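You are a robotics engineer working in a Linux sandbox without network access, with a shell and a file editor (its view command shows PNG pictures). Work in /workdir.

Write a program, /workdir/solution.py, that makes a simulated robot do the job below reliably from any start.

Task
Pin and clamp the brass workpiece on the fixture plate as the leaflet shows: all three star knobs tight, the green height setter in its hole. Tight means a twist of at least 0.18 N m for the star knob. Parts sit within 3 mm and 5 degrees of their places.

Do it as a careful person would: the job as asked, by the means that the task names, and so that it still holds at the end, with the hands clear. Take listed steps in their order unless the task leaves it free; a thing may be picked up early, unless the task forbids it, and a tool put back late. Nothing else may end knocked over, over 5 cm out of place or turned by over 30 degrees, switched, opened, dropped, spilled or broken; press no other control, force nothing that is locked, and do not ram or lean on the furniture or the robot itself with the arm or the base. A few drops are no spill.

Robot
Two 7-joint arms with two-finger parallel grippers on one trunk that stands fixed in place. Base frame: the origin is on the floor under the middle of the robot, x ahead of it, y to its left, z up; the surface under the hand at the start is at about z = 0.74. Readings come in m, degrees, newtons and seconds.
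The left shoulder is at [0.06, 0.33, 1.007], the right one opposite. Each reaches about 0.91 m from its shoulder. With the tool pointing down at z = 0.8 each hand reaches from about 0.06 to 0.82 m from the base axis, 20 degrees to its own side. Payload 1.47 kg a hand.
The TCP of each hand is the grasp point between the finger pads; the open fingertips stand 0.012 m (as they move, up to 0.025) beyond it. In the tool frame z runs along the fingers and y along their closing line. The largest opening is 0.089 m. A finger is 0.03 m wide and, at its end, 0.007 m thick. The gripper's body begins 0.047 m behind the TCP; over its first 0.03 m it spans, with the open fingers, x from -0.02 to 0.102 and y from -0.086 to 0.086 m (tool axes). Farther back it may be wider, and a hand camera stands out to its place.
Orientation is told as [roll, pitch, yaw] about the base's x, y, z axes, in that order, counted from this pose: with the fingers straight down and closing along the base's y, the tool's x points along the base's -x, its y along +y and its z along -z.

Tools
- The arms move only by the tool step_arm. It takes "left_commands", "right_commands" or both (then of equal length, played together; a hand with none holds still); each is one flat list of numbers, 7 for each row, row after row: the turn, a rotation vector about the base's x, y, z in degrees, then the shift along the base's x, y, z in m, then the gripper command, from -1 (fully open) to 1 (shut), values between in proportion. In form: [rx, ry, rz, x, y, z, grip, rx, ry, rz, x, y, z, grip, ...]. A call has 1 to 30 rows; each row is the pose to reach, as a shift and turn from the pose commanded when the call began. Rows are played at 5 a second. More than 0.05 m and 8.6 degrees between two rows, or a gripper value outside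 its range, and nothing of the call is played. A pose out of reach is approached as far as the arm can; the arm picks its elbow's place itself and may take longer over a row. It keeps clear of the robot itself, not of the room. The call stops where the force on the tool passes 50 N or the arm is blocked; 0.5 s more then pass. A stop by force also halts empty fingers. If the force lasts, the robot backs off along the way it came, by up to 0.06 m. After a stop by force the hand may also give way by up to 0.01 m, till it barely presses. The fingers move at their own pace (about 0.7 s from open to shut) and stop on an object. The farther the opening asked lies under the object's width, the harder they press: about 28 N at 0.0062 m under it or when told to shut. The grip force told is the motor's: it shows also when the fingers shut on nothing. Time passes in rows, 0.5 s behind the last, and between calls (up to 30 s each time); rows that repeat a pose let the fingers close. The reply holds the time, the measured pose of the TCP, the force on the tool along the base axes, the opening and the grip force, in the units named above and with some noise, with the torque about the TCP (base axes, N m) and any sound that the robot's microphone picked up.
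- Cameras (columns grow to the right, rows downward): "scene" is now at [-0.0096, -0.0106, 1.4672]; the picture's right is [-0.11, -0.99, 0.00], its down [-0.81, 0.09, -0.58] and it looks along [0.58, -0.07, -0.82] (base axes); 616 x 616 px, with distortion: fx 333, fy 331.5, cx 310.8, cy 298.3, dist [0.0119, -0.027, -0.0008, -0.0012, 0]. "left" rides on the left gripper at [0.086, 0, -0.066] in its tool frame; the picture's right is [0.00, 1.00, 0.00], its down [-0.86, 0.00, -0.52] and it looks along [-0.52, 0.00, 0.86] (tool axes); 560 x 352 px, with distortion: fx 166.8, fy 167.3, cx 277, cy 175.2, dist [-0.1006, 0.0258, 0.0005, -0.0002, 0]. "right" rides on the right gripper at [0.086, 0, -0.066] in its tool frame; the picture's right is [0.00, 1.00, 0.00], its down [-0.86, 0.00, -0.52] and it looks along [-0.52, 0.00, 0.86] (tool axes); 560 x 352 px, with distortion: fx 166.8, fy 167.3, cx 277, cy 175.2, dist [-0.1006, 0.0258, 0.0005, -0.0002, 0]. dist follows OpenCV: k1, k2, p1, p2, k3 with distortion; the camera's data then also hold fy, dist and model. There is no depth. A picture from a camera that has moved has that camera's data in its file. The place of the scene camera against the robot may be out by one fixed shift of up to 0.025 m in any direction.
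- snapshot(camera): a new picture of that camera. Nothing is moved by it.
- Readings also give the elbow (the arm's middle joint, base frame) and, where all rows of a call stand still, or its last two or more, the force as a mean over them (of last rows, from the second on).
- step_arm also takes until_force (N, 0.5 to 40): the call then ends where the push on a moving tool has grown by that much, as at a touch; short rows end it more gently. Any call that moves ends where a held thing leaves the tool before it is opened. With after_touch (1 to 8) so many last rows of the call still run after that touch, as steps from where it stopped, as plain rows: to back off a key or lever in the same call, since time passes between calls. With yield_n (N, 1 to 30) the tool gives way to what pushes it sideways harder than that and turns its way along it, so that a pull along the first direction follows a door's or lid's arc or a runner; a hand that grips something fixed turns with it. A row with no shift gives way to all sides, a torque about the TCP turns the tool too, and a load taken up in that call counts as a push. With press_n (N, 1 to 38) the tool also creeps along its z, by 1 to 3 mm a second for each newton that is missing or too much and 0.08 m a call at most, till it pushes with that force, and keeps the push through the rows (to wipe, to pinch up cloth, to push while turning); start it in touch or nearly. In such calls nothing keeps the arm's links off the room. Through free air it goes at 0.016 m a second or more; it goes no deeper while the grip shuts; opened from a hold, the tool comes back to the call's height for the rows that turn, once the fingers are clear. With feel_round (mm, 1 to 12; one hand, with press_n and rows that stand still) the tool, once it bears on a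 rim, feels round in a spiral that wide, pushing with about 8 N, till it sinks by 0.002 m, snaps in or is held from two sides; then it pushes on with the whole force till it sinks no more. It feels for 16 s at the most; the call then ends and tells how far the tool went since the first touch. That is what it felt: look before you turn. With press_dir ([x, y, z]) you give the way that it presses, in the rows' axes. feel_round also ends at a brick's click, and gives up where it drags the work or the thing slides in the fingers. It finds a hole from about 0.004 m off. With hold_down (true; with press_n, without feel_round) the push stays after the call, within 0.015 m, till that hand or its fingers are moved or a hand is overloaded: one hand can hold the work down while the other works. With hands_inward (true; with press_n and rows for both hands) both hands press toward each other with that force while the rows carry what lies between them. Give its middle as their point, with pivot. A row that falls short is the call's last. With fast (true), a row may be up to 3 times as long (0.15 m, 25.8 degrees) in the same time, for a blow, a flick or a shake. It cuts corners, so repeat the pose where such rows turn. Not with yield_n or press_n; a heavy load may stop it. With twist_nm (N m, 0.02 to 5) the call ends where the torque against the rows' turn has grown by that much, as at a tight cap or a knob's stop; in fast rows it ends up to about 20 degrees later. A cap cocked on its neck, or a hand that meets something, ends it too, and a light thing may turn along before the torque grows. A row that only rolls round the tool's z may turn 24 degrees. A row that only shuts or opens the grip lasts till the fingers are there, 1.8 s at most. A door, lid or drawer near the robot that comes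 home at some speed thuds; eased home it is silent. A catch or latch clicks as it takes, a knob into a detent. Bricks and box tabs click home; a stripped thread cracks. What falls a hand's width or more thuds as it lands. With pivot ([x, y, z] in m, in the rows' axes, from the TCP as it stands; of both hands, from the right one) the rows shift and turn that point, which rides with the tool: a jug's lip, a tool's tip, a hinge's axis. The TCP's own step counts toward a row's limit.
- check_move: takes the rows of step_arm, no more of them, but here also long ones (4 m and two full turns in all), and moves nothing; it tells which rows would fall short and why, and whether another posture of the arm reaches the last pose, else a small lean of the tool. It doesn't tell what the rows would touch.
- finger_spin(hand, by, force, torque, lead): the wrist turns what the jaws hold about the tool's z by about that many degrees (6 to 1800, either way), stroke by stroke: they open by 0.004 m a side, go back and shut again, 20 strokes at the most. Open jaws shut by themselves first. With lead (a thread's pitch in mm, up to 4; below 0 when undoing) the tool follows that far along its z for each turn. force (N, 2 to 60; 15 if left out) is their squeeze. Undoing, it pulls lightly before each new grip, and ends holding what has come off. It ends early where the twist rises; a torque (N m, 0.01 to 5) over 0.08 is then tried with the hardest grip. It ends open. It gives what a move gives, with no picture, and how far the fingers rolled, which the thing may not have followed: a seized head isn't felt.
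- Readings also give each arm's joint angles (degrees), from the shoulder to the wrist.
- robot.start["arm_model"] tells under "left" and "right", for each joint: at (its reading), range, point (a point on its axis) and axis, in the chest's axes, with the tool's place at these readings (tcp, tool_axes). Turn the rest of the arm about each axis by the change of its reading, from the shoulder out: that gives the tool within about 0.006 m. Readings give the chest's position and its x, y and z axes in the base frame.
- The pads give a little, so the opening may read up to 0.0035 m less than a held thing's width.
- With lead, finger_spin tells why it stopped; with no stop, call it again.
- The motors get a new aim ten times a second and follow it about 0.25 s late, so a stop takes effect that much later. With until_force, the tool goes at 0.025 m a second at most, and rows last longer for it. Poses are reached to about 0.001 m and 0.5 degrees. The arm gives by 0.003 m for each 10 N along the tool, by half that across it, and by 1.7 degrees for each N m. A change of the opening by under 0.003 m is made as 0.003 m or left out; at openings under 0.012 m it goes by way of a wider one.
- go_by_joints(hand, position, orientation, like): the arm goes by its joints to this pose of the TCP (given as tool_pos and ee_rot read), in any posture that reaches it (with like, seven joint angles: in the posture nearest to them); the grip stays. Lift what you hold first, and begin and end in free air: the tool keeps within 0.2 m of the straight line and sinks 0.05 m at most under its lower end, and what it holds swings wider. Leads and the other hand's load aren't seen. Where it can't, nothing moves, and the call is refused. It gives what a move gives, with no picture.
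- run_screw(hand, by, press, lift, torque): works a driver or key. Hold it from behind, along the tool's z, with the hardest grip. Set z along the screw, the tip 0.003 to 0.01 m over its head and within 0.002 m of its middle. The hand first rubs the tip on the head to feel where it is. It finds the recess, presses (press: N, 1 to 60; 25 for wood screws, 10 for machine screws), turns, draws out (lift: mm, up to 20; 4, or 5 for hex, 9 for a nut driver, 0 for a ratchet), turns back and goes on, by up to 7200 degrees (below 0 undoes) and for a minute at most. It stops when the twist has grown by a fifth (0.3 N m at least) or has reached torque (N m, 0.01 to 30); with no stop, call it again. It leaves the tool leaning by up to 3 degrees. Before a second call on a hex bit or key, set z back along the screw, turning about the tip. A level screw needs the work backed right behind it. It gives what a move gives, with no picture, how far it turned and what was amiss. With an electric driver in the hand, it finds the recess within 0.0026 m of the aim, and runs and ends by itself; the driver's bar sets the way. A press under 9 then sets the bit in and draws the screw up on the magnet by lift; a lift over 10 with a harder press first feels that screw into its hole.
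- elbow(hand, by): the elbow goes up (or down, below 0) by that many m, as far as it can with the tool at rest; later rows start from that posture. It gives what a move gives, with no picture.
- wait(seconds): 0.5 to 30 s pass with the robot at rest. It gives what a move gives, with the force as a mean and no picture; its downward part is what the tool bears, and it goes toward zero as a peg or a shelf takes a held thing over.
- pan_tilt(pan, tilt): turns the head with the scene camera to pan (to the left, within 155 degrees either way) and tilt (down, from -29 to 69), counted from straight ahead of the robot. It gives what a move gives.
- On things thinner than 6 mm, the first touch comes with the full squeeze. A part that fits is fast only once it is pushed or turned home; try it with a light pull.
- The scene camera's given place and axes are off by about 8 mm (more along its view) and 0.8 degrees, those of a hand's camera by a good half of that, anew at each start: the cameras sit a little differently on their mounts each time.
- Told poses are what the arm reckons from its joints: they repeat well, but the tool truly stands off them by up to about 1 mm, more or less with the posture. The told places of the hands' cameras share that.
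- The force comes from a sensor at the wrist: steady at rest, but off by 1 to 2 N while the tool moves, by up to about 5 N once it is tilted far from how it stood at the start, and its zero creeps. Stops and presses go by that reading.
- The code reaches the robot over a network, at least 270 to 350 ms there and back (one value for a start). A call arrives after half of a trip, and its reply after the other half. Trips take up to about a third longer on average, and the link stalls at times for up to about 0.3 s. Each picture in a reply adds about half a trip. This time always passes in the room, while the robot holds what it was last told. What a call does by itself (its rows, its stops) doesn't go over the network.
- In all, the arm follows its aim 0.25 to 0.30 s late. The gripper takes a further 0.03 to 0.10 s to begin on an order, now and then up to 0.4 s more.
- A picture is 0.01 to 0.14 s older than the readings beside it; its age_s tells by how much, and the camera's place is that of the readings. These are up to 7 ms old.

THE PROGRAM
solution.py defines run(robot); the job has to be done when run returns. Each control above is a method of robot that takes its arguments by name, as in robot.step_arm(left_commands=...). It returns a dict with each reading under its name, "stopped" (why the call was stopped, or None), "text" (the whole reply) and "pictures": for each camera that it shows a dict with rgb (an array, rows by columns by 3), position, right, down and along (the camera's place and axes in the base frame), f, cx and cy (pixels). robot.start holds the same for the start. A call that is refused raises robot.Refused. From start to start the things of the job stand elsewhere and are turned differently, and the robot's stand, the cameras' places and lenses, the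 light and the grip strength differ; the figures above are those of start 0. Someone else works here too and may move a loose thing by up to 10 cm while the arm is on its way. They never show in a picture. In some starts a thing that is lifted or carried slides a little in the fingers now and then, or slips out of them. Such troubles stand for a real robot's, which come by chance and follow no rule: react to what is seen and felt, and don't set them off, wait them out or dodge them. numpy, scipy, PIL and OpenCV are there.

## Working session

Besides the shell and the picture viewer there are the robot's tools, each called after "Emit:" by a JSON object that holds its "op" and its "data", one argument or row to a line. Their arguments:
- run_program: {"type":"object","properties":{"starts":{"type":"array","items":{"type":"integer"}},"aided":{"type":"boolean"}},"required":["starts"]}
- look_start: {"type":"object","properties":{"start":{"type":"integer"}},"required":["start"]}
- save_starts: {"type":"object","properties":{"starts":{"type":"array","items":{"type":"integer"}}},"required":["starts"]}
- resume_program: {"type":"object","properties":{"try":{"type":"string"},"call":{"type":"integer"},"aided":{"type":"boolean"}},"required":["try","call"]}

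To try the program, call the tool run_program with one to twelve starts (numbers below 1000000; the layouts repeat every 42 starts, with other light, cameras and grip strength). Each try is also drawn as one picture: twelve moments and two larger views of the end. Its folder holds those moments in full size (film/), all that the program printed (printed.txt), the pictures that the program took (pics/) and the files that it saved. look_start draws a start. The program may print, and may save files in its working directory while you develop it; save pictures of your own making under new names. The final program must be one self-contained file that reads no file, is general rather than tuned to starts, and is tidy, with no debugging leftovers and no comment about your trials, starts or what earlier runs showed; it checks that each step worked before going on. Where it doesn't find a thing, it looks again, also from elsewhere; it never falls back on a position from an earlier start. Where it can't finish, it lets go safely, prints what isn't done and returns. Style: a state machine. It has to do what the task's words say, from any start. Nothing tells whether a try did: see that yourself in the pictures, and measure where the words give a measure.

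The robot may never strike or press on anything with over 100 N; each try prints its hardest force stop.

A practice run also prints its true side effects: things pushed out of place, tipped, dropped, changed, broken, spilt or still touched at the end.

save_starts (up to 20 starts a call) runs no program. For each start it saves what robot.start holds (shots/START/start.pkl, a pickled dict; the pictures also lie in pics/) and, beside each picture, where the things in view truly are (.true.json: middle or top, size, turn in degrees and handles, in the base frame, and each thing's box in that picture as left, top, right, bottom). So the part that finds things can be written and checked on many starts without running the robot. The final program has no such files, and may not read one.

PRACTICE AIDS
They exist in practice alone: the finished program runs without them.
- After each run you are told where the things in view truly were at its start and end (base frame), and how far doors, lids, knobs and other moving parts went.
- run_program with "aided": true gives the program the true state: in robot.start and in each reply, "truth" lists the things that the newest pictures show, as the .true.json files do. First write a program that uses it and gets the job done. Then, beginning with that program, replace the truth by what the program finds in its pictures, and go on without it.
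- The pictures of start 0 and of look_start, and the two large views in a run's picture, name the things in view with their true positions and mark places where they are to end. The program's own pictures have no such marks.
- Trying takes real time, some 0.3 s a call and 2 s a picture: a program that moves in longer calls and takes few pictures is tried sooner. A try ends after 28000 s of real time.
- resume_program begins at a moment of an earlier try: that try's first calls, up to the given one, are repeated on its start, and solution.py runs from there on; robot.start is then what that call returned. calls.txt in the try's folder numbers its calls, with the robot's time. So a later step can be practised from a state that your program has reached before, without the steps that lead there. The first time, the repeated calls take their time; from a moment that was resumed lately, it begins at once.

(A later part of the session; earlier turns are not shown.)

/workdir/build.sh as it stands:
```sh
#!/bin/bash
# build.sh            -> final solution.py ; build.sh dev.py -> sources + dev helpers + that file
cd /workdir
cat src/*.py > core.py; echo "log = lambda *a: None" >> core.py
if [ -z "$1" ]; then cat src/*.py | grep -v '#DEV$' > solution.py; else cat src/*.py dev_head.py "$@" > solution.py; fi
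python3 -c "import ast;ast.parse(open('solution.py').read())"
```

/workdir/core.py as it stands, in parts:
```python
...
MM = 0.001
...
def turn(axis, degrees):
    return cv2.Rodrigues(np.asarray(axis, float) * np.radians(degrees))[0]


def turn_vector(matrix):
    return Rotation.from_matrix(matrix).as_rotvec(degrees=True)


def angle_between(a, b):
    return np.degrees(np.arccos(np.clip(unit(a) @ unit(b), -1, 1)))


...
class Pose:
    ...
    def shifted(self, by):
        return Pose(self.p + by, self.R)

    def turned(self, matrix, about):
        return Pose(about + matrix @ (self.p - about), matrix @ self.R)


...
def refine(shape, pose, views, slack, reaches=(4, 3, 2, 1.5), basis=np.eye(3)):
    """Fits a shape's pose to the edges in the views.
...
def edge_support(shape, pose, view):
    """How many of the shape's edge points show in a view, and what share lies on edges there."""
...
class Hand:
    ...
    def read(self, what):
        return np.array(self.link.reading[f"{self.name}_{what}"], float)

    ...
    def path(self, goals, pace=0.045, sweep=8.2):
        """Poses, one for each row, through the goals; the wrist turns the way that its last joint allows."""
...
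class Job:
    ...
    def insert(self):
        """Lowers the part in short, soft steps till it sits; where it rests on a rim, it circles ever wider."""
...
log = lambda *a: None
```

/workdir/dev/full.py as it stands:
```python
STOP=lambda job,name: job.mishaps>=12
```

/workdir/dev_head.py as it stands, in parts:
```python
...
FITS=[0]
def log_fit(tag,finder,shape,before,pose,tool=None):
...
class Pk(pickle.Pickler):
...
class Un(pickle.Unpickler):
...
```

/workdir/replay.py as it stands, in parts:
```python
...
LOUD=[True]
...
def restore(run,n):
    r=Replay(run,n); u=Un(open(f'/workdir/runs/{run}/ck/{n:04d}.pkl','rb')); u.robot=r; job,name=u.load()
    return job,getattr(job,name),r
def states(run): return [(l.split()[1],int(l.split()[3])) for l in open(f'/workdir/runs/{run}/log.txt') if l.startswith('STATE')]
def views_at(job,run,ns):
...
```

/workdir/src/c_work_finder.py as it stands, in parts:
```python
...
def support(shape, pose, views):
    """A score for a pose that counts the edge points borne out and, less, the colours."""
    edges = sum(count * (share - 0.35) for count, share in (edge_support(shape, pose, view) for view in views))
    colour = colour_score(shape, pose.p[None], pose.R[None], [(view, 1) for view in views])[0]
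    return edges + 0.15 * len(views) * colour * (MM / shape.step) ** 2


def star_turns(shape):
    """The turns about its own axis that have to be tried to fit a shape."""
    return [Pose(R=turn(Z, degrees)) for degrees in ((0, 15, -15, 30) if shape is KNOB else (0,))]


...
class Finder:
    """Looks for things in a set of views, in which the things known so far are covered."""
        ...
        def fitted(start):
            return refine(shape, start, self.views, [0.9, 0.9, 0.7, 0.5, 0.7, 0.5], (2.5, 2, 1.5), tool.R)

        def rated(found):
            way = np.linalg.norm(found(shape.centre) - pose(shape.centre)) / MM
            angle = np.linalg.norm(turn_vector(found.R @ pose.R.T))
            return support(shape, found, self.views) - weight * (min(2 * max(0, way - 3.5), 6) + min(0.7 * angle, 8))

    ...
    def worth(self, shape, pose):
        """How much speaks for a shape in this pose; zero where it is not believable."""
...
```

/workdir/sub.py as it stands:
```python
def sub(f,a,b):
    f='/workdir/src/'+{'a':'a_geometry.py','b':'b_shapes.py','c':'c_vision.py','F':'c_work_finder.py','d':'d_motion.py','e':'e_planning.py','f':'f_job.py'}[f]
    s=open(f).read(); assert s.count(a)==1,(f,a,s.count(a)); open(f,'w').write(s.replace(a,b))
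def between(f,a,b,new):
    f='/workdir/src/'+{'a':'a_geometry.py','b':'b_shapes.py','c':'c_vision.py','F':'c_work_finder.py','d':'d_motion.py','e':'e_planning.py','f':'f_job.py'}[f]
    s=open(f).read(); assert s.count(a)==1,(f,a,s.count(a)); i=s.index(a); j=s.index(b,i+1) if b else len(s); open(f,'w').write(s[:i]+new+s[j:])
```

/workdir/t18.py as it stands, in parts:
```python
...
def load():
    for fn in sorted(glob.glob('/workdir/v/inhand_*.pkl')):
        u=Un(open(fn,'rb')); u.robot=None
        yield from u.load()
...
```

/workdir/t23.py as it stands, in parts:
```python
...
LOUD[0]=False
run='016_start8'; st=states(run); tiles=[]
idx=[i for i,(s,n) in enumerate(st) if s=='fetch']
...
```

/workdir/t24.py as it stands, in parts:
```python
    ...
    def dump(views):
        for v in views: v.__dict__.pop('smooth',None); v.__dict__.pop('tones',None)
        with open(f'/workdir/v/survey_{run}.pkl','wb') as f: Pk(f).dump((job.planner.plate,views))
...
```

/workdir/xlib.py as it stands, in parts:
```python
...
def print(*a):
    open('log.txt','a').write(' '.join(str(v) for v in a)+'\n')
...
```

View /workdir/v/a.png

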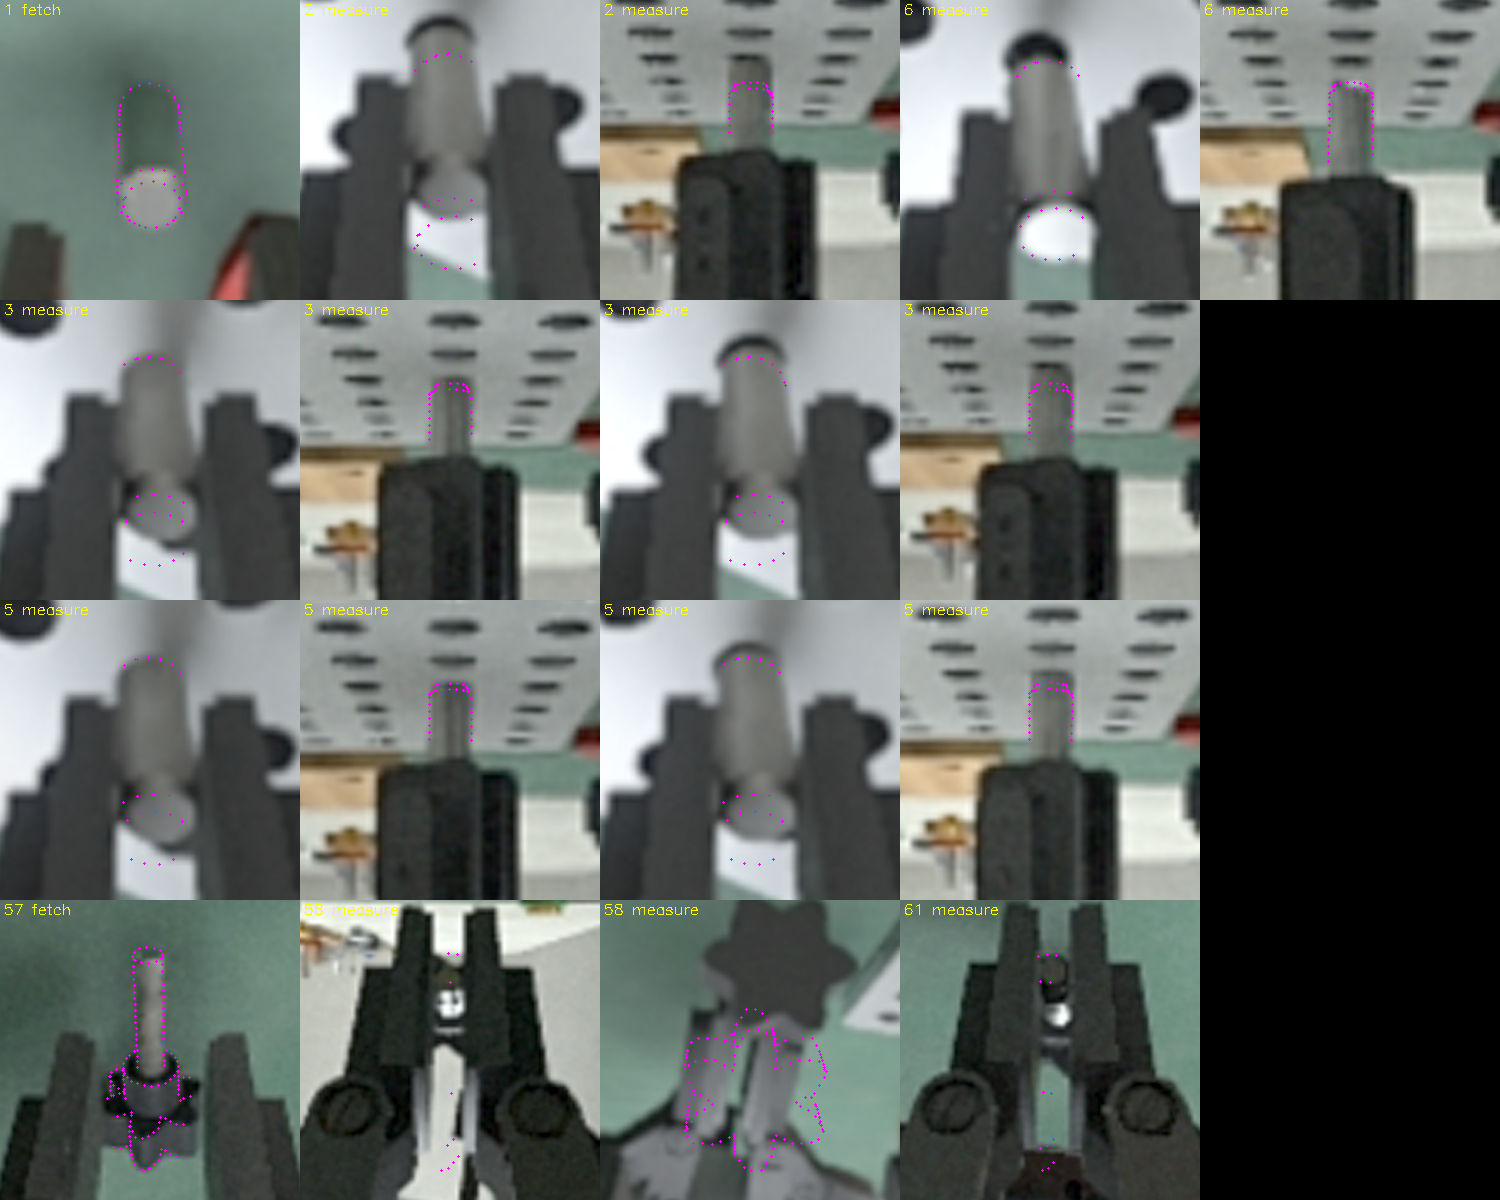

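```bash
cd /workdir; sed -n '/^class Finder/,$p' src/c_work_finder.py; cat t21.py
```

```text
class Finder:
    """Looks for things in a set of views, in which the things known so far are covered."""

    def __init__(self, views, ground, known):
        self.views, self.ground, self.known = views, ground, []
        for view in views:
            view.clear(ground)
        for thing in known:
            self.note(thing)

    def note(self, thing):
        self.known.append(thing)
        for view in self.views:
            view.cover(thing.shape, thing.pose)

    def evidence(self, points, material, sideways, against=None):
        total, weights = 0, 0.3
        for view in self.views:
            odds, shows = view.evidence(points, material, sideways, against)
            weight = shows * view.weight(points)
            total, weights = total + weight * odds, weights + weight
        return total / weights

    def patches(self, shape, low, high, count):
        """The places between two corners where the shape's telltale colour shows most."""
        material, sideways, heights, size, _ = SIGNS[shape]
        step = np.clip(size / 2, 2.5, 6) * MM
        xs, ys = (np.arange(a, b, step) for a, b in zip(low, high))
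        grid = lattice(xs, ys)
        layers = [self.evidence(at_height(grid, self.ground.level + h * MM), material, sideways) for h in heights]
        strength = np.max([cv2.GaussianBlur(np.maximum(layer, 0).reshape(len(xs), -1), (0, 0), size * MM / step * 0.8)
                           for layer in layers], 0)
        peaks = (strength == cv2.dilate(strength, np.ones((7, 7)))) & (strength > 0.08)
        return grid[peaks.ravel()][np.argsort(-strength[peaks])[:count]]

    def floors(self, spot):
        """The heights on which a thing near this spot may rest."""
        tops = [t.pose.p[2] + t.shape.height for t in self.known if t.shape is not LEAFLET
                and t.shape.solids[0].depth(t.pose.inverse([*spot, t.centre[2]])) > -8 * MM]
        return [self.ground.level] + tops + [top - 11 * MM for top in tops]

    def propose(self, shape, spot):
        """The likeliest poses for a shape whose telltale patch lies at this spot."""
        views = nearest_views(self.views, np.r_[spot, self.ground.level + 20 * MM], 8)
        turns = np.array(rest_turns(shape))
        lowest = (turns @ shape.rims[:, :3].T)[:, 2].min(1)
        flat = spot - (turns @ SIGNS[shape][4])[:, :2] * MM
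        places = np.concatenate([np.c_[flat, floor - lowest] for floor in self.floors(spot)])
        turns = np.tile(turns, (len(places) // len(turns), 1, 1))
        order = np.argsort(-colour_score(shape, places, turns, views))
        seeds, along = [], Z if shape.round else X
        for i in order:
            if all(angle_between(turns[i] @ along, turns[j] @ along) > 35 for j in seeds):
                seeds.append(i)
            if len(seeds) == (4 if shape.round else 2):
                break
        reach = SIGNS[shape][3] / 2
        spread = [reach, reach, 2, 7, 7, 7] if shape.round else [reach, reach, 1, 1, 1, 5]
        climbed = [climb(shape, Pose(places[i], turns[i]), views, spread) for i in seeds]
        enough = max(0.7 * max(score for score, _ in climbed), 0.02 * shape.areas.sum() / MM ** 2)
        return [pose for score, pose in climbed if score >= enough]

    def plugged(self, shape):
        """The poses in which a round shape seems to stand in a hole of the plate."""
        plate = next(thing.pose for thing in self.known if thing.shape is PLATE)
        poses = [plate.shifted(plate.R @ (x, y, PLATE_HEIGHT - 11.5 * MM)) for x, y, _ in PLATE.holes]
        return [pose for pose in poses if shape.round and self.merit(shape, pose)[1] > 0.42]

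    def settle(self, shape, pose, slack=2.0):
        """Fits a pose to the edges, and sets it level where it nearly is."""
        views = [v for v, _ in nearest_views(self.views, pose(shape.centre), 8)]
        pose = fit(shape, pose, views, [slack] * 3 + [3 * slack] * 3)
        for direction in (Z, -Z):
            if angle_between(pose.axis, direction) < (10 if shape.round else 2.5):
                pose = pose.turned(swing(pose.axis, direction), pose(shape.centre))
                lowest = pose(shape.rims[:, :3])[:, 2].min()
                rests = abs(lowest - self.ground.level) < 3 * MM
                pose = pose.shifted(rests * (self.ground.level - lowest) * Z)
                return refine(shape, pose, views, [1, 1, 0.01 if rests else 1, 0.01, 0.01, 3], (2, 1.5))
        return pose

    def merit(self, shape, pose):
        """How well the colours and the edges bear a pose out, each from 0 to 1."""
        views = nearest_views(self.views, pose(shape.centre), 8)
        colour = colour_score(shape, pose.p[None], pose.R[None], views)[0] * MM ** 2 / (shape.areas.sum() / 4)
        counts, shares = np.array([(n * w, s) for v, w in views for n, s in [edge_support(shape, pose, v)]]
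                                  + [(1, 0)]).T
        return colour, counts @ shares / counts.sum()

    def find(self, wanted, low, high):
        """Finds the wanted shapes, which may share a colour, between two corners."""
        wanted, found, offers = list(wanted), [], []

        def add(shape, spot, seeds):
            poses = [self.settle(shape, pose) for pose in seeds or self.propose(shape, spot)]
            worth, pose = max([(0, None)] + [(self.worth(shape, pose), pose) for pose in poses], key=lambda offer: offer[0])
            offers.append((worth, pose, shape, spot, seeds, len(self.known)))

        for shape in dict.fromkeys(wanted):
            for spot in self.patches(shape, low, high, 2 * len(wanted) + 2):
                add(shape, spot, [])
            for pose in self.plugged(shape):
                add(shape, pose.p[:2], [pose])
        while offers and wanted:
            worth, pose, shape, spot, seeds, age = offers.pop(int(np.argmax([offer[0] for offer in offers])))
            if worth <= 0 or shape not in wanted:
                continue
            if any(np.linalg.norm(t.centre[:2] - spot) < t.shape.radius + shape.radius for t in self.known[age:]):
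                add(shape, spot, seeds)
                continue
            wanted.remove(shape)
            found.append(Thing(shape, pose))
            self.note(found[-1])
        return found

    def find_missing(self, shapes, low, high):
        missing = collections.Counter(shapes) - collections.Counter(thing.shape for thing in self.known)
        return self.find(missing.elements(), low, high)

    def track(self, shape, pose, tool):
        """The pose of a part between the fingers: as expected, unless it clearly shows to have slid or pitched."""
        def fitted(start):
            return refine(shape, start, self.views, [0.9, 0.9, 0.7, 0.5, 0.7, 0.5], (2.5, 2, 1.5), tool.R)

        def rated(found):
            way = np.linalg.norm(found(shape.centre) - pose(shape.centre)) / MM
            angle = np.linalg.norm(turn_vector(found.R @ pose.R.T))
            return support(shape, found, self.views) - weight * (min(2 * max(0, way - 3.5), 6) + min(0.7 * angle, 8))

        spin = max(star_turns(shape), key=lambda spin: support(shape, fitted(pose @ spin), self.views))
        pose, pads, weight = pose @ spin, tool(15 * MM * Z), np.sqrt(len(self.views) / 2)
        starts = [pose.turned(turn(tool.R[:, 1], pitch), pads).shifted(tool.R @ (x, 0, z) * MM)
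                  for pitch, x, z in itertools.product((0, 5, -5, 10, -10, 16, -16, 23, -23), range(-6, 7, 2), range(-6, 7, 2))
                  if np.hypot(x, z) < (7 if abs(pitch) < 8 else 3)]
        stayed, moved = fitted(pose), max(map(fitted, sorted(starts, key=rated)[-8:]), key=rated)
        return (moved if rated(moved) > rated(stayed) + 4 * weight else stayed) @ spin.inverse

    def worth(self, shape, pose):
        """How much speaks for a shape in this pose; zero where it is not believable."""
        colour, edges = self.merit(shape, pose)
        rims = pose(shape.rims[:, :3])
        foot = rims[rims[:, 2].argmin()]
        afloat = min(abs(foot[2] - floor) for floor in self.floors(foot[:2]))
        worth = (colour + max(0, edges - 0.55)) * edges ** 2 / (1 + (afloat / (4 * MM)) ** 2)
        log('offer', shape.name, pose(shape.centre), int(angle_between(pose.axis, Z)), '%.1f %.2f %.2f %.3f' % (afloat / MM, colour, edges, worth)) #DEV
        return worth * shape.areas.sum() * (worth > 0.03)

    def bears_out(self, shape, pose):
        """Whether a thing is seen where it is expected."""
        colour, edges = self.merit(shape, pose)
        return edges + 0.5 * np.clip(colour, -0.4, 0.4) > 0.38

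    def find_leaflet(self, plate):
        views = [v for v, _ in nearest_views(self.views, plate.p + 0.14 * X, 12)]
        self.note(Thing(LEAFLET, refine(LEAFLET, self.ground.leaflet(plate), views, [3, 6, 0.01, 0.01, 0.01, 1])))
        return self.known[-1]
"""new tracker on recorded scenes (joint over the looks)"""
from t18 import *
import copy
prev=None; t0=time.process_time()
for d in load():
    if len(sys.argv)>1 and d['run'][9:] not in sys.argv[1:]: continue
    S,V,t=d['shape'],d['f'],d['tool']; p=t@d['held']
    if d['j']>1: continue
    old=[]
    if d['j']==1:
        for v in prev['f']: v.camera=t@prev['tool'].inverse@v.camera; old.append(v)
    f=Finder.__new__(Finder); f.views=V+old
    q=f.track(S,p,t); prev=d
    dv=np.r_[(q(S.centre)-p(S.centre))@t.R/MM,turn_vector(q.R@p.R.T)@t.R]
    if np.linalg.norm(dv[:3])>1.6 or np.linalg.norm(dv[3:])>2.2: print(d['run'][9:].rjust(3),d['n'],d['j'],d['state'][:4],S.name[-6:].rjust(6),dv.round(1),[round(edge_support(S,q,v)[1],2) for v in V],flush=True)
print(time.process_time()-t0)
```

```bash
cd /workdir; python3 - <<'EOF'
import re,glob,numpy as np
n=0
for d in sorted(glob.glob('runs/01[678]_start*')):
    st=None;first=False
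    for l in open(d+'/log.txt'):
        if l.startswith('STATE'): st=l.split()[1]; first=True
        m=re.match(r'\s+fit (\d+) measure (.*?) \[(.*?)\] \[(.*?)\] merit \[(.*?)\] \[(.*?)\]',l)
        if m:
            n+=1
            t,r,me=(np.array(m[k].split(),float) for k in (3,4,5)); sup=np.array(m[6].split(','),float)
            if first and (np.linalg.norm(t)>3 or np.linalg.norm(r)>4 or sup.mean()<0.42): print(d[5:].replace('start',''),m[1],st,m[2][-6:],t.round(1),r.round(0),sup)
            first=False
print(n)
EOF
```

```text
016_100 13 put_down  board [-1.6  0.6 -2.9] [-0. -0.  0.] [0.45]
016_103 53 align r knob [-1.1 -0.2  3.6] [-0.  0.  0.] [0.61 0.79]
016_103 58 align r knob [ 3.   1.2 -1.6] [-0.  0. -0.] [0.63 0.61]
016_104 23 put_down l post [4. 0. 2.] [-0. -0. -0.] [0.51]
016_104 48 align r knob [3.  0.  6.8] [-0.  4. -0.] [0.62 0.53]
016_108 54 hand_over r knob [ 0.4  0.4 -1.5] [ 0.  4. -0.] [0.65 0.49]
016_12 18 align l post [0.2 0.7 0.2] [ 0.  0. -0.] [0.65 0.  ]
016_14 11 align  board [ 0.5 -0.3  4.8] [0. 0. 0.] [0.79 0.76]
016_14 44 align r knob [ 5.  -0.6  2.6] [0. 0. 0.] [0.46 0.73]
016_8 14 align kpiece [3.6 1.  0.4] [ 0.  0. -0.] [0.85 0.67]
016_8 53 hand_over r knob [-0.3 -1.1 -0.9] [-0. -0.  0.] [0.38 0.2 ]
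016_87 10 align  board [ 2.4 -0.3  3. ] [-0. -0. -0.] [0.82 0.68]
016_87 30 align  clamp [-3.4 -1.3 -0. ] [-0.  0. -0.] [0.78 0.52]
016_87 43 hand_over r knob [ 0.2 -0.5  0.2] [ 0.  0. -0.] [0.31 0.47]
016_87 53 hand_over r knob [-2.2  0.3  0.3] [0. 0. 0.] [0.52 0.2 ]
016_97 51 align r knob [ 3.7 -0.4  2.3] [ 0.  0. -0.] [0.63 0.62]
016_97 58 align r knob [0.7 1.3 5.6] [-1. -0. -0.] [0.53 0.55]
017_126 36 put_down  clamp [-1.7  0.2  3.9] [ 0. -0. -0.] [0.9]
017_130 54 hand_over r knob [0.3 0.6 0.1] [ 0. -0. -0.] [0.33 0.44]
017_130 55 align r knob [ 0.7  0.3 -3.3] [-0. -0.  0.] [0.58 0.69]
017_131 48 align r knob [-2.4 -0.8  2.4] [ 0. -0. -0.] [0.52 0.39]
017_147 42 hand_over r knob [-2.5 -1.  -1.3] [0. 5. 0.] [0.65 0.43]
017_147 43 align r knob [ 2.1 -0.6  2.7] [0. 1. 0.] [0.47 0.67]
017_149 40 align  clamp [ 3.5  1.3 -0.1] [0. 0. 0.] [0.71 0.86]
017_152 52 hand_over r knob [-3.4 -0.7  2.2] [-0.  0.  0.] [0.64 0.63]
017_152 53 align r knob [-2.8 -0.2  2.5] [ 0. -0.  0.] [0.63 0.9 ]
018_155 7 hand_over el pin [ 0.2 -0.  -0.8] [ 0. -5. -0.] [0.93 0.72]
018_155 56 hand_over r knob [-0.6  1.2 -1.1] [ 0. -5. -0.] [0.56 0.6 ]
018_156 47 align r knob [-3.4  0.6  1.8] [-1. -1. -0.] [0.61 0.64]
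018_158 10 align  board [0.6 0.5 5. ] [-0. -0.  0.] [0.8  0.85]
018_158 49 align r knob [3.  0.1 0.1] [-0. -0.  0.] [0.59 0.56]
018_158 53 hand_over r knob [ 0.3 -0.4 -2.7] [-0.  5.  0.] [0.58 0.62]
018_159 52 put_down r knob [ 1.9  1.5 -2.2] [-0. -0.  0.] [0.54]
018_159 55 align r knob [ 4.9 -0.3 -0.1] [ 0. 10. -0.] [0.53 0.53]
018_164 45 align r knob [ 6.  -0.2  1.1] [ 0. 16. -0.] [0.45 0.67]
018_164 56 align r knob [-3.  -0.   1.9] [-0. -1.  0.] [0.64 0.67]
018_166 2 align el pin [-1.3  0.8  4.1] [0. 0. 0.] [0.27 0.54]
018_166 6 align el pin [-0.1  0.7  3.9] [ 0.  0. -0.] [0.75 0.71]
018_166 30 put_down l post [-4.2  0.9  2. ] [-0.  0. -0.] [0.79]
018_166 58 hand_over r knob [-4.  -0.5  2.2] [0. 5. 0.] [0.33 0.22]
018_166 59 hand_over r knob [0.2 0.3 0. ] [ 0.  0. -0.] [0.26 0.18]
018_166 60 hand_over r knob [-0.4 -0.  -0.3] [ 0. -0.  0.] [0.36 0.21]
018_167 22 align l post [ 4.   0.2 -0.4] [-0.  0.  0.] [0.53 0.82]
018_167 43 align r knob [-2.2 -0.5  2.7] [ 0. -1. -0.] [0.62 0.58]
018_167 53 hand_over r knob [ 2.2 -0.5  0.3] [-0.  0. -0.] [0.34 0.35]
018_172 52 hand_over r knob [-4.  -0.3 -0.9] [ 0. -5. -0.] [0.26 0.44]
018_172 53 align r knob [-1.2  0.6  2.2] [ 0.  5. -0.] [0.62 0.5 ]
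018_190 6 put_down r knob [0.2 0.3 0.2] [-0.  0.  0.] [0.36]
1109
```

```bash
cd /workdir; cat > /tmp/d.py <<'EOF'
import sys; sys.path.insert(0,'/workdir')
from replay import *
LOUD[0]=False
def scene(run,k):
    L=open(f'/workdir/runs/{run}/log.txt').read().split('\nSTATE ')
    i=next(i for i,b in enumerate(L) if f'   fit {k} ' in b); n=int(L[i].split()[2])
    job,state,robot=restore(run,n); got=[]
    class Got(Exception): pass
    def track(self,shape,pose,tool): got.extend([self,shape,pose,tool]); raise Got
    old=Finder.track; Finder.track=track
    try: getattr(job,L[i].split()[0])()
    except Got: pass
    Finder.track=old
    return got
cases=[('018_start166',2),('018_start166',58),('016_start8',53),('016_start87',43),('016_start87',53),('017_start130',54),('018_start167',53),('018_start172',52),('018_start190',6),('017_start131',48)]
out=[]
for run,k in cases:
    try: out.append((run,k,*scene(run,k)))
    except Exception as e: print(run,k,repr(e))
with open('/workdir/v/poor.pkl','wb') as f: Pk(f).dump(out)
EOF
python3 /tmp/d.py; cat > t26.py <<'EOF'
from replay import *
u=Un(open('/workdir/v/poor.pkl','rb')); D=u.load(); FITS[0]=0
for run,k,f,shape,pose,tool in D:
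    t0=time.time(); q=f.track(shape,pose,tool)
    print(run,k,round(time.time()-t0,1),end=' '); log_fit(run[9:],f,shape,pose,q,tool)
ims=[cv2.imread(f'fit_{k+1:03d}.png') for k in range(len(D))]; ims=[np.pad(i,((0,0),(0,600-i.shape[1]),(0,0))) for i in ims]+[np.zeros((300,600,3),np.uint8)]*3
cv2.imwrite('/workdir/v/a.png',np.vstack([np.hstack(ims[i:i+3]) for i in range(0,len(D),3)]))
EOF
cat > /tmp/e.py <<'EOF'
from sub import *
between('F', "        spin = max(star_turns(shape), key=lambda spin: support(shape, fitted(pose @ spin), self.views))", "    def worth(", '''        def shown(found):
            return np.mean([edge_support(shape, found, view)[1] for view in self.views])

        def best_of(moves):
            starts = [pose.turned(turn(tool.R[:, 1], pitch), pads).shifted(tool.R @ (x, 0, z) * MM) for pitch, x, z in moves]
            return max(map(fitted, sorted(starts, key=rated)[-8:]), key=rated)

        spin = max(star_turns(shape), key=lambda spin: support(shape, fitted(pose @ spin), self.views))
        pose, pads, weight = pose @ spin, tool(15 * MM * Z), np.sqrt(len(self.views) / 2)
        slides = range(-6, 7, 2)
        stayed, moved = fitted(pose), best_of((pitch, x, z) for pitch in (0, 5, -5, 10, -10, 16, -16, 23, -23)
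                                              for x in slides for z in slides if np.hypot(x, z) < (7 if abs(pitch) < 8 else 3))
        found = moved if rated(moved) > rated(stayed) + 4 * weight else stayed
        if len(self.views) > 1 and shown(found) < 0.47:
            slides = np.arange(-15, 16, 2.5)
            far = best_of((pitch, x, z) for pitch in range(-60, 61, 6) for x in slides for z in slides
                          if np.hypot(x, z) < (16 if abs(pitch) < 8 else 11))
            found = far if shown(far) > max(0.52, shown(found) + 0.18) else found
            print('far',shown(far),(far(shape.centre)-pose(shape.centre))@tool.R/MM,turn_vector(far.R@pose.R.T)@tool.R)
        return found @ spin.inverse

''')
EOF
cat sub.py | tail -12; python3 /tmp/e.py; sed -n '/def track/,/def worth/p' src/c_work_finder.py | tail -8; python3 t26.py
```

```text
def sub(f,a,b):
    f='/workdir/src/'+{'a':'a_geometry.py','b':'b_shapes.py','c':'c_vision.py','F':'c_work_finder.py','d':'d_motion.py','e':'e_planning.py','f':'f_job.py'}[f]
    s=open(f).read(); assert s.count(a)==1,(f,a,s.count(a)); open(f,'w').write(s.replace(a,b))
def between(f,a,b,new):
    f='/workdir/src/'+{'a':'a_geometry.py','b':'b_shapes.py','c':'c_vision.py','F':'c_work_finder.py','d':'d_motion.py','e':'e_planning.py','f':'f_job.py'}[f]
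    s=open(f).read(); assert s.count(a)==1,(f,a,s.count(a)); i=s.index(a); j=s.index(b,i+1) if b else len(s); open(f,'w').write(s[:i]+new+s[j:])
            slides = np.arange(-15, 16, 2.5)
            far = best_of((pitch, x, z) for pitch in range(-60, 61, 6) for x in slides for z in slides
                          if np.hypot(x, z) < (16 if abs(pitch) < 8 else 11))
            found = far if shown(far) > max(0.52, shown(found) + 0.18) else found
            print('far',shown(far),(far(shape.centre)-pose(shape.centre))@tool.R/MM,turn_vector(far.R@pose.R.T)@tool.R)
        return found @ spin.inverse

    def worth(self, shape, pose):
far 0.7797844557042168 [-0.9763 -0.0457 13.4293] [0.0522 5.8493 0.0005]
018_start166 2 1.9    fit 1 166 dowel pin [-0.98 -0.05 13.43] [0.05 5.85 0.  ] merit [0.06 0.65] [0.76, 0.8]
far 0.642246670751579 [ 6.302  -1.3776 11.7872] [ 0.1344 36.2495  0.1214]
018_start166 58 3.1    fit 2 166 star knob [ 6.3  -1.38 11.79] [ 0.13 36.25  0.12] merit [0.14 0.19] [0.27, 0.19]
far 0.4759618698491168 [ 0.2656 -1.2867 -1.5987] [-0.143   0.4207  0.221 ]
016_start8 53 3.2    fit 3 8 star knob [-0.23 -1.06 -0.88] [-0.05 -0.24  0.34] merit [0.04 0.22] [0.4, 0.2]
far 0.5429203763220903 [-2.4385  0.7626  1.0636] [0.1219 0.4976 0.545 ]
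016_start87 43 3.1    fit 4 87 star knob [ 0.17 -0.49  0.25] [0.09 0.32 0.02] merit [0.12 0.46] [0.3, 0.47]
far 0.45947743717506284 [-3.348  -0.1304 14.6435] [ 0.5237 30.1854  0.1657]
016_start87 53 3.1    fit 5 87 star knob [-0.48 -0.28 -0.24] [0.1  0.06 0.11] merit [-0.12  0.25] [0.33, 0.24]
far 0.5291624197089166 [ 0.3737  0.3667 -3.1496] [ 0.0394  5.9963 -0.2153]
017_start130 54 3.1    fit 6 130 star knob [0.28 0.59 0.09] [ 0.12 -0.15 -0.14] merit [-0.14  0.44] [0.33, 0.44]
far 0.326672792034295 [ 2.5843 -0.416   0.1963] [-0.106   0.1333  0.0041]
018_start167 53 3.0    fit 7 167 star knob [ 0.32 -0.33  0.52] [-0.03  0.3   0.1 ] merit [-0.04  0.35] [0.33, 0.35]
far 0.34105976141989924 [-5.5434 -0.074   0.6507] [-0.0373 -6.2747  0.1824]
018_start172 52 3.0    fit 8 172 star knob [-2.52 -0.39 -1.3 ] [ 0.13 -4.93  0.02] merit [0.02 0.42] [0.25, 0.43]
018_start190 6 0.2    fit 9 190 star knob [0.16 0.34 0.25] [-0.    0.06  0.  ] merit [0.09 0.34] [0.37]
far 0.4397608912913713 [-2.6291 -0.7124  2.606 ] [ 0.2331 -0.2211 -0.0568]
017_start131 48 3.2    fit 10 131 star knob [-2.36 -0.71  2.4 ] [ 0.26 -0.12 -0.1 ] merit [0.22 0.48] [0.51, 0.36]
```

View /workdir/v/a.png

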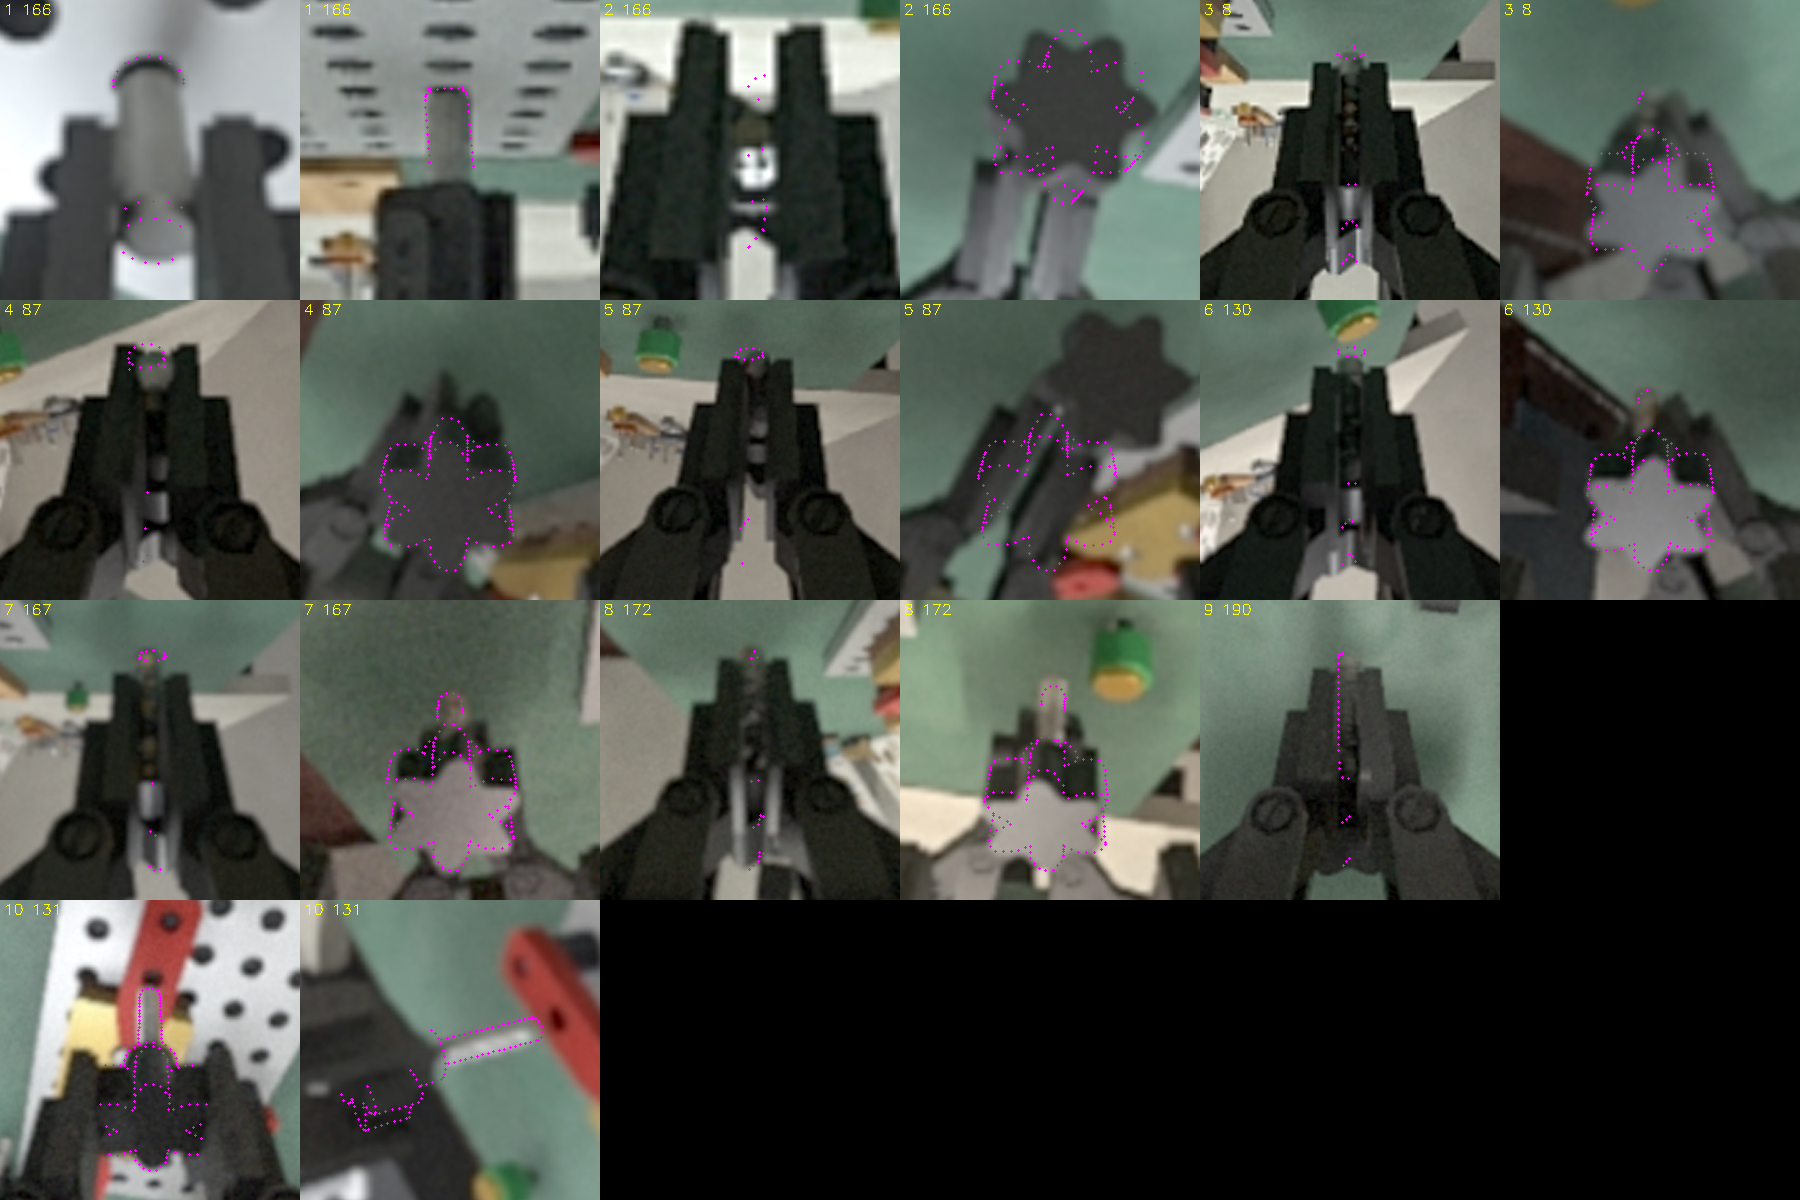

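```bash
cd /workdir; cat > /tmp/e.py <<'EOF'
from sub import *
between('F', "    def track(self, shape, pose, tool):", "    def worth(", '''    def track(self, shape, pose, tool):
        """The pose of a part between the fingers: as expected, unless it clearly shows to have slid or pitched."""
        def fitted(start):
            return refine(shape, start, self.views, [0.9, 0.9, 0.7, 0.5, 0.7, 0.5], (2.5, 2, 1.5), tool.R)

        def rated(found):
            way = np.linalg.norm(found(shape.centre) - pose(shape.centre)) / MM
            angle = angle_between(found.axis, pose.axis)
            return support(shape, found, self.views) - weight * (min(2 * max(0, way - 3.5), 6) + min(0.7 * angle, 8))

        def shown(found):
            return np.mean([edge_support(shape, found, view)[1] for view in self.views])

        def search(spin, pitches, slides):
            starts = [(pose @ spin).turned(turn(tool.R[:, 1], pitch), tool(15 * MM * Z)).shifted(tool.R @ (x, 0, z) * MM)
                      for pitch, x, z in itertools.product(pitches, slides, slides)
                      if np.hypot(x, z) < max(slides) * (1.1 if abs(pitch) < 8 else 0.49)]
            return max(map(fitted, sorted(starts, key=rated)[-8:]), key=rated)

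        weight = np.sqrt(len(self.views) / 2)
        spin = max(star_turns(shape), key=lambda spin: support(shape, fitted(pose @ spin), self.views))
        stayed, moved = fitted(pose @ spin), search(spin, (0, 5, -5, 10, -10, 16, -16, 23, -23), range(-6, 7, 2))
        found = moved if rated(moved) > rated(stayed) + 4 * weight else stayed
        if len(self.views) > 1 and shown(found) < 0.47:
            far, other = max(((search(spin, range(-66, 67, 6), range(-18, 19, 3)), spin) for spin in star_turns(shape)),
                             key=lambda option: rated(option[0]))
            log('   far', shown(found), shown(far), (far(shape.centre) - pose(shape.centre)) @ tool.R / MM, angle_between(far.axis, pose.axis)) #DEV
            if shown(far) > max(0.52, shown(found) + 0.18):
                found, spin = far, other
        return found @ spin.inverse

''')
EOF
python3 /tmp/e.py; python3 t26.py | cut -c1-150
```

```text
   far 0.39912887333338043 0.715964195437786 [-0.8275  0.3915 12.1052] 0.2357362398224272
018_start166 2 1.3    fit 1 166 dowel pin [-0.83  0.39 12.11] [ 0.05 -0.23 -0.  ] merit [0.09 0.54] [0.64, 0.79]
   far 0.2892856544471181 0.7083675143135197 [ 3.1418 -1.2148 13.5538] 36.12340692610418
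018_start166 58 6.9    fit 2 166 star knob [ 3.14 -1.21 13.55] [ 0.45 36.12  0.05] merit [0.14 0.18] [0.36, 0.17]
   far 0.4515024567380167 0.4515024567380167 [-0.2278 -1.0569 -0.8806] 0.4165803797005277
016_start8 53 7.2    fit 3 8 star knob [-0.23 -1.06 -0.88] [-0.05 -0.24  0.34] merit [0.04 0.22] [0.4, 0.2]
   far 0.38540229717008534 0.4044118233669677 [ 2.6685 -0.8822 -0.2733] 0.47926027631731477
016_start87 43 7.1    fit 4 87 star knob [ 0.17 -0.49  0.25] [0.09 0.32 0.02] merit [0.12 0.46] [0.3, 0.47]
   far 0.35572894037201214 0.4324861862208168 [-3.9301  0.1406 11.3082] 36.264349150748174
016_start87 53 7.1    fit 5 87 star knob [-0.48 -0.28 -0.24] [0.1  0.06 0.11] merit [-0.12  0.25] [0.33, 0.24]
   far 0.3855127822024218 0.5630507405619162 [-0.3097  0.6338 -1.9808] 6.077882752586756
017_start130 54 7.0    fit 6 130 star knob [0.28 0.59 0.09] [ 0.12 -0.15 -0.14] merit [-0.14  0.44] [0.33, 0.44]
   far 0.3192988637536427 0.3049509189973793 [ 2.8431 -0.4584  0.152 ] 0.15484729481751006
018_start167 53 7.0    fit 7 167 star knob [ 0.32 -0.33  0.52] [-0.03  0.3   0.1 ] merit [-0.04  0.35] [0.33, 0.35]
   far 0.2838935837491392 0.5634644053195185 [-1.177   0.067  -0.6109] 11.637942982681707
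018_start172 52 6.8    fit 8 172 star knob [-1.18  0.07 -0.61] [ -0.13 -11.64  -0.01] merit [0.04 0.6 ] [0.51, 0.61]
018_start190 6 0.2    fit 9 190 star knob [0.16 0.34 0.25] [-0.    0.06  0.  ] merit [0.09 0.34] [0.37]
   far 0.4364683585552952 0.41944670126160316 [-2.8486 -0.5552  2.8838] 0.33139389221597015
017_start131 48 6.9    fit 10 131 star knob [-2.36 -0.71  2.4 ] [ 0.26 -0.12 -0.1 ] merit [0.22 0.48] [0.51, 0.36]
```

```bash
cd /workdir; cat > /tmp/e.py <<'EOF'
from sub import *
sub('F', """            return np.mean([edge_support(shape, found, view)[1] for view in self.views])
""", """            counts, shares = np.array([edge_support(shape, found, view) for view in self.views]).T
            return counts @ shares / (counts.sum() + 1)
""")
EOF
python3 /tmp/e.py; python3 t26.py | cut -c1-150; timeout 400 python3 t21.py | tail -40
```

```text
   far 0.4044467270296862 0.718538369168276 [-0.8275  0.3915 12.1052] 0.2357362398224272
018_start166 2 1.2    fit 1 166 dowel pin [-0.83  0.39 12.11] [ 0.05 -0.23 -0.  ] merit [0.09 0.54] [0.64, 0.79]
   far 0.3987666605304389 0.5907021147157637 [ 3.1418 -1.2148 13.5538] 36.12340692610418
018_start166 58 6.7    fit 2 166 star knob [ 3.14 -1.21 13.55] [ 0.45 36.12  0.05] merit [0.14 0.18] [0.36, 0.17]
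   far 0.439907486485469 0.439907486485469 [-0.2278 -1.0569 -0.8806] 0.4165803797005277
016_start8 53 6.8    fit 3 8 star knob [-0.23 -1.06 -0.88] [-0.05 -0.24  0.34] merit [0.04 0.22] [0.4, 0.2]
   far 0.44293853906426267 0.44528133669349423 [ 2.6685 -0.8822 -0.2733] 0.47926027631731477
016_start87 43 6.4    fit 4 87 star knob [ 0.17 -0.49  0.25] [0.09 0.32 0.02] merit [0.12 0.46] [0.3, 0.47]
   far 0.359385418932977 0.43582957069714917 [-3.9301  0.1406 11.3082] 36.264349150748174
016_start87 53 6.6    fit 5 87 star knob [-0.48 -0.28 -0.24] [0.1  0.06 0.11] merit [-0.12  0.25] [0.33, 0.24]
   far 0.42284734262321055 0.4860965901349112 [-0.3097  0.6338 -1.9808] 6.077882752586756
017_start130 54 6.6    fit 6 130 star knob [0.28 0.59 0.09] [ 0.12 -0.15 -0.14] merit [-0.14  0.44] [0.33, 0.44]
   far 0.3673647705015092 0.3751274568152334 [ 2.8431 -0.4584  0.152 ] 0.15484729481751006
018_start167 53 6.6    fit 7 167 star knob [ 0.32 -0.33  0.52] [-0.03  0.3   0.1 ] merit [-0.04  0.35] [0.33, 0.35]
   far 0.44375029280851674 0.5983011700589588 [-1.177   0.067  -0.6109] 11.637942982681707
018_start172 52 6.6    fit 8 172 star knob [-2.52 -0.39 -1.3 ] [ 0.13 -4.93  0.02] merit [0.02 0.42] [0.25, 0.43]
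018_start190 6 0.2    fit 9 190 star knob [0.16 0.34 0.25] [-0.    0.06  0.  ] merit [0.09 0.34] [0.37]
   far 0.4427227745750839 0.4235981950602078 [-2.8486 -0.5552  2.8838] 0.33139389221597015
017_start131 48 6.9    fit 10 131 star knob [-2.36 -0.71  2.4 ] [ 0.26 -0.12 -0.1 ] merit [0.22 0.48] [0.51, 0.36]
 87 270 1 alig  clamp [-2.4 -0.7 -0.7 -0.1  0.2  0.3] [0.75, 0.6]
 87 320 0 alig  clamp [-1.9  1.  -0.3  0.   0.2 -0.1] [0.76, 0.66]
 87 323 1 alig  clamp [-2.1  1.  -0.2  0.   0.  -0.1] [0.71, 0.68]
   far 0.4349513888552985 0.4349513888552985 [ 0.243  -0.1146  0.3436] 0.5775939335011345
 87 361 1 alig r knob [-1.5  0.4  0.6 -0.5  0.6 -0.3] [0.57, 0.75]
   far 0.4621136863252211 0.5562550380607959 [-3.2389  1.0508 -0.0054] 6.176212355413874
 87 485 0 alig r knob [-3.1  0.9  0.9 -0.4  4.8 -0.1] [0.32, 0.73]
 87 488 1 alig r knob [-3.2  0.6  0.1 -1.1  5.4 -0.3] [0.34, 0.68]
 87 498 0 alig r knob [-1.2 -1.5  0.2  0.9  4.8  0.3] [0.36, 0.56]
 87 501 1 alig r knob [-1.  -1.4  0.1  1.1  4.6  0.5] [0.36, 0.53]
 88 157 0 alig el pin [-1.8  0.3  2.2  0.   0.1  0. ] [0.65, 0.59]
 88 160 1 alig el pin [-1.8  0.3  2.4  0.   0.5  0. ] [0.65, 0.7]
 88 255 0 alig kpiece [ 2.3 -1.   0.5  0.3 -0.3 -0.2] [0.8, 0.68]
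 88 258 1 alig kpiece [ 2.5 -1.1  0.5  0.4 -0.3 -0.2] [0.8, 0.69]
 88 284 0 alig l post [ 1.7 -0.6  1.8  0.   0.1 -0. ] [0.65, 0.61]
 88 287 1 alig l post [ 3.  -0.3  0.4  0.4 -0.1  0. ] [0.65, 0.69]
 91 156 0 alig kpiece [ 0.9  1.4  0.4 -0.2  0.5  0.2] [0.84, 0.84]
 91 159 1 alig kpiece [ 1.1  1.4  0.3 -0.3  0.5  0.3] [0.8, 0.77]
 91 296 0 alig  clamp [ 2.1 -1.7 -0.  -0.   0.1 -0.1] [0.76, 0.6]
 91 299 1 alig  clamp [ 1.7 -1.8  0.1  0.   0.4  0.2] [0.71, 0.6]
 91 327 0 alig  clamp [-2.2  0.1  2.  -0.  -5.  -0. ] [0.6, 0.73]
   far 0.4631050650378203 0.5833323184492629 [2.8425 0.5067 2.8624] 0.06303733130488248
 93 435 0 alig r knob [ 2.6  0.5  3.3 -0.   0.1 -0. ] [0.61, 0.55]
 93 438 1 alig r knob [ 3.9  0.5  2.7 -0.   5.   0.1] [0.59, 0.62]
   far 0.4057395577627433 0.4574583773611555 [-0.1024 -0.873  -2.8085] 0.731039558194832
 93 500 0 alig r knob [-2.2  0.7 -4.  -0.5  0.   0.1] [0.41, 0.82]
 93 503 1 alig r knob [-2.4  0.4 -4.1 -1.2  0.7 -0.7] [0.36, 0.62]
 93 574 0 alig r knob [-0.7 -0.8 -0.1  0.4 -5.3 -0. ] [0.39, 0.67]
 93 577 1 alig r knob [-0.5 -0.6 -0.1  0.6 -5.3 -0.1] [0.37, 0.65]
 97 187 0 alig l post [ 1.2 -0.7  0.8  0.1 -0.  -0. ] [0.63, 0.92]
 97 190 1 alig l post [ 1.2 -0.8  0.8  0.1  0.1  0. ] [0.62, 0.54]
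   far 0.38935628477403017 0.38935628477403017 [ 0.1107 -0.461  -0.0077] 0.22057499302535996
 99 362 0 alig r knob [-1.7 -0.8  0.   0.3 -0.5 -0.1] [0.37, 0.8]
 99 365 1 alig r knob [-2.1 -0.5 -0.   0.5 -0.3 -0.3] [0.4, 0.78]
   far 0.46946715955100377 0.4592780251374668 [ 2.7518  0.6526 -1.6065] 6.080930575265988
 99 412 0 hand r knob [ 0.3  0.3 -0.5  0.1  5.2  0.1] [0.61, 0.45]
 99 424 0 alig r knob [-1.8 -0.1  3.4  0.5  4.3 -0.2] [0.63, 0.66]
 99 427 1 alig r knob [-1.2 -0.2  2.6  0.7  3.7 -0.1] [0.63, 0.68]
 99 483 0 put_ r knob [-2.2 -0.1  1.9  0.5 -0.2 -0.5] [0.77]
135.876525007
```

```bash
cd /workdir; cat > /tmp/e.py <<'EOF'
from sub import *
sub('F', "shown(found) + 0.18)", "shown(found) + 0.14)")
EOF
python3 /tmp/e.py; ./build.sh dev/full.py; python3 -c "
import cv2
im=cv2.imread('runs/018_start190/film.png'); print(im.shape)"
```

```text
(1000, 1280, 3)
```

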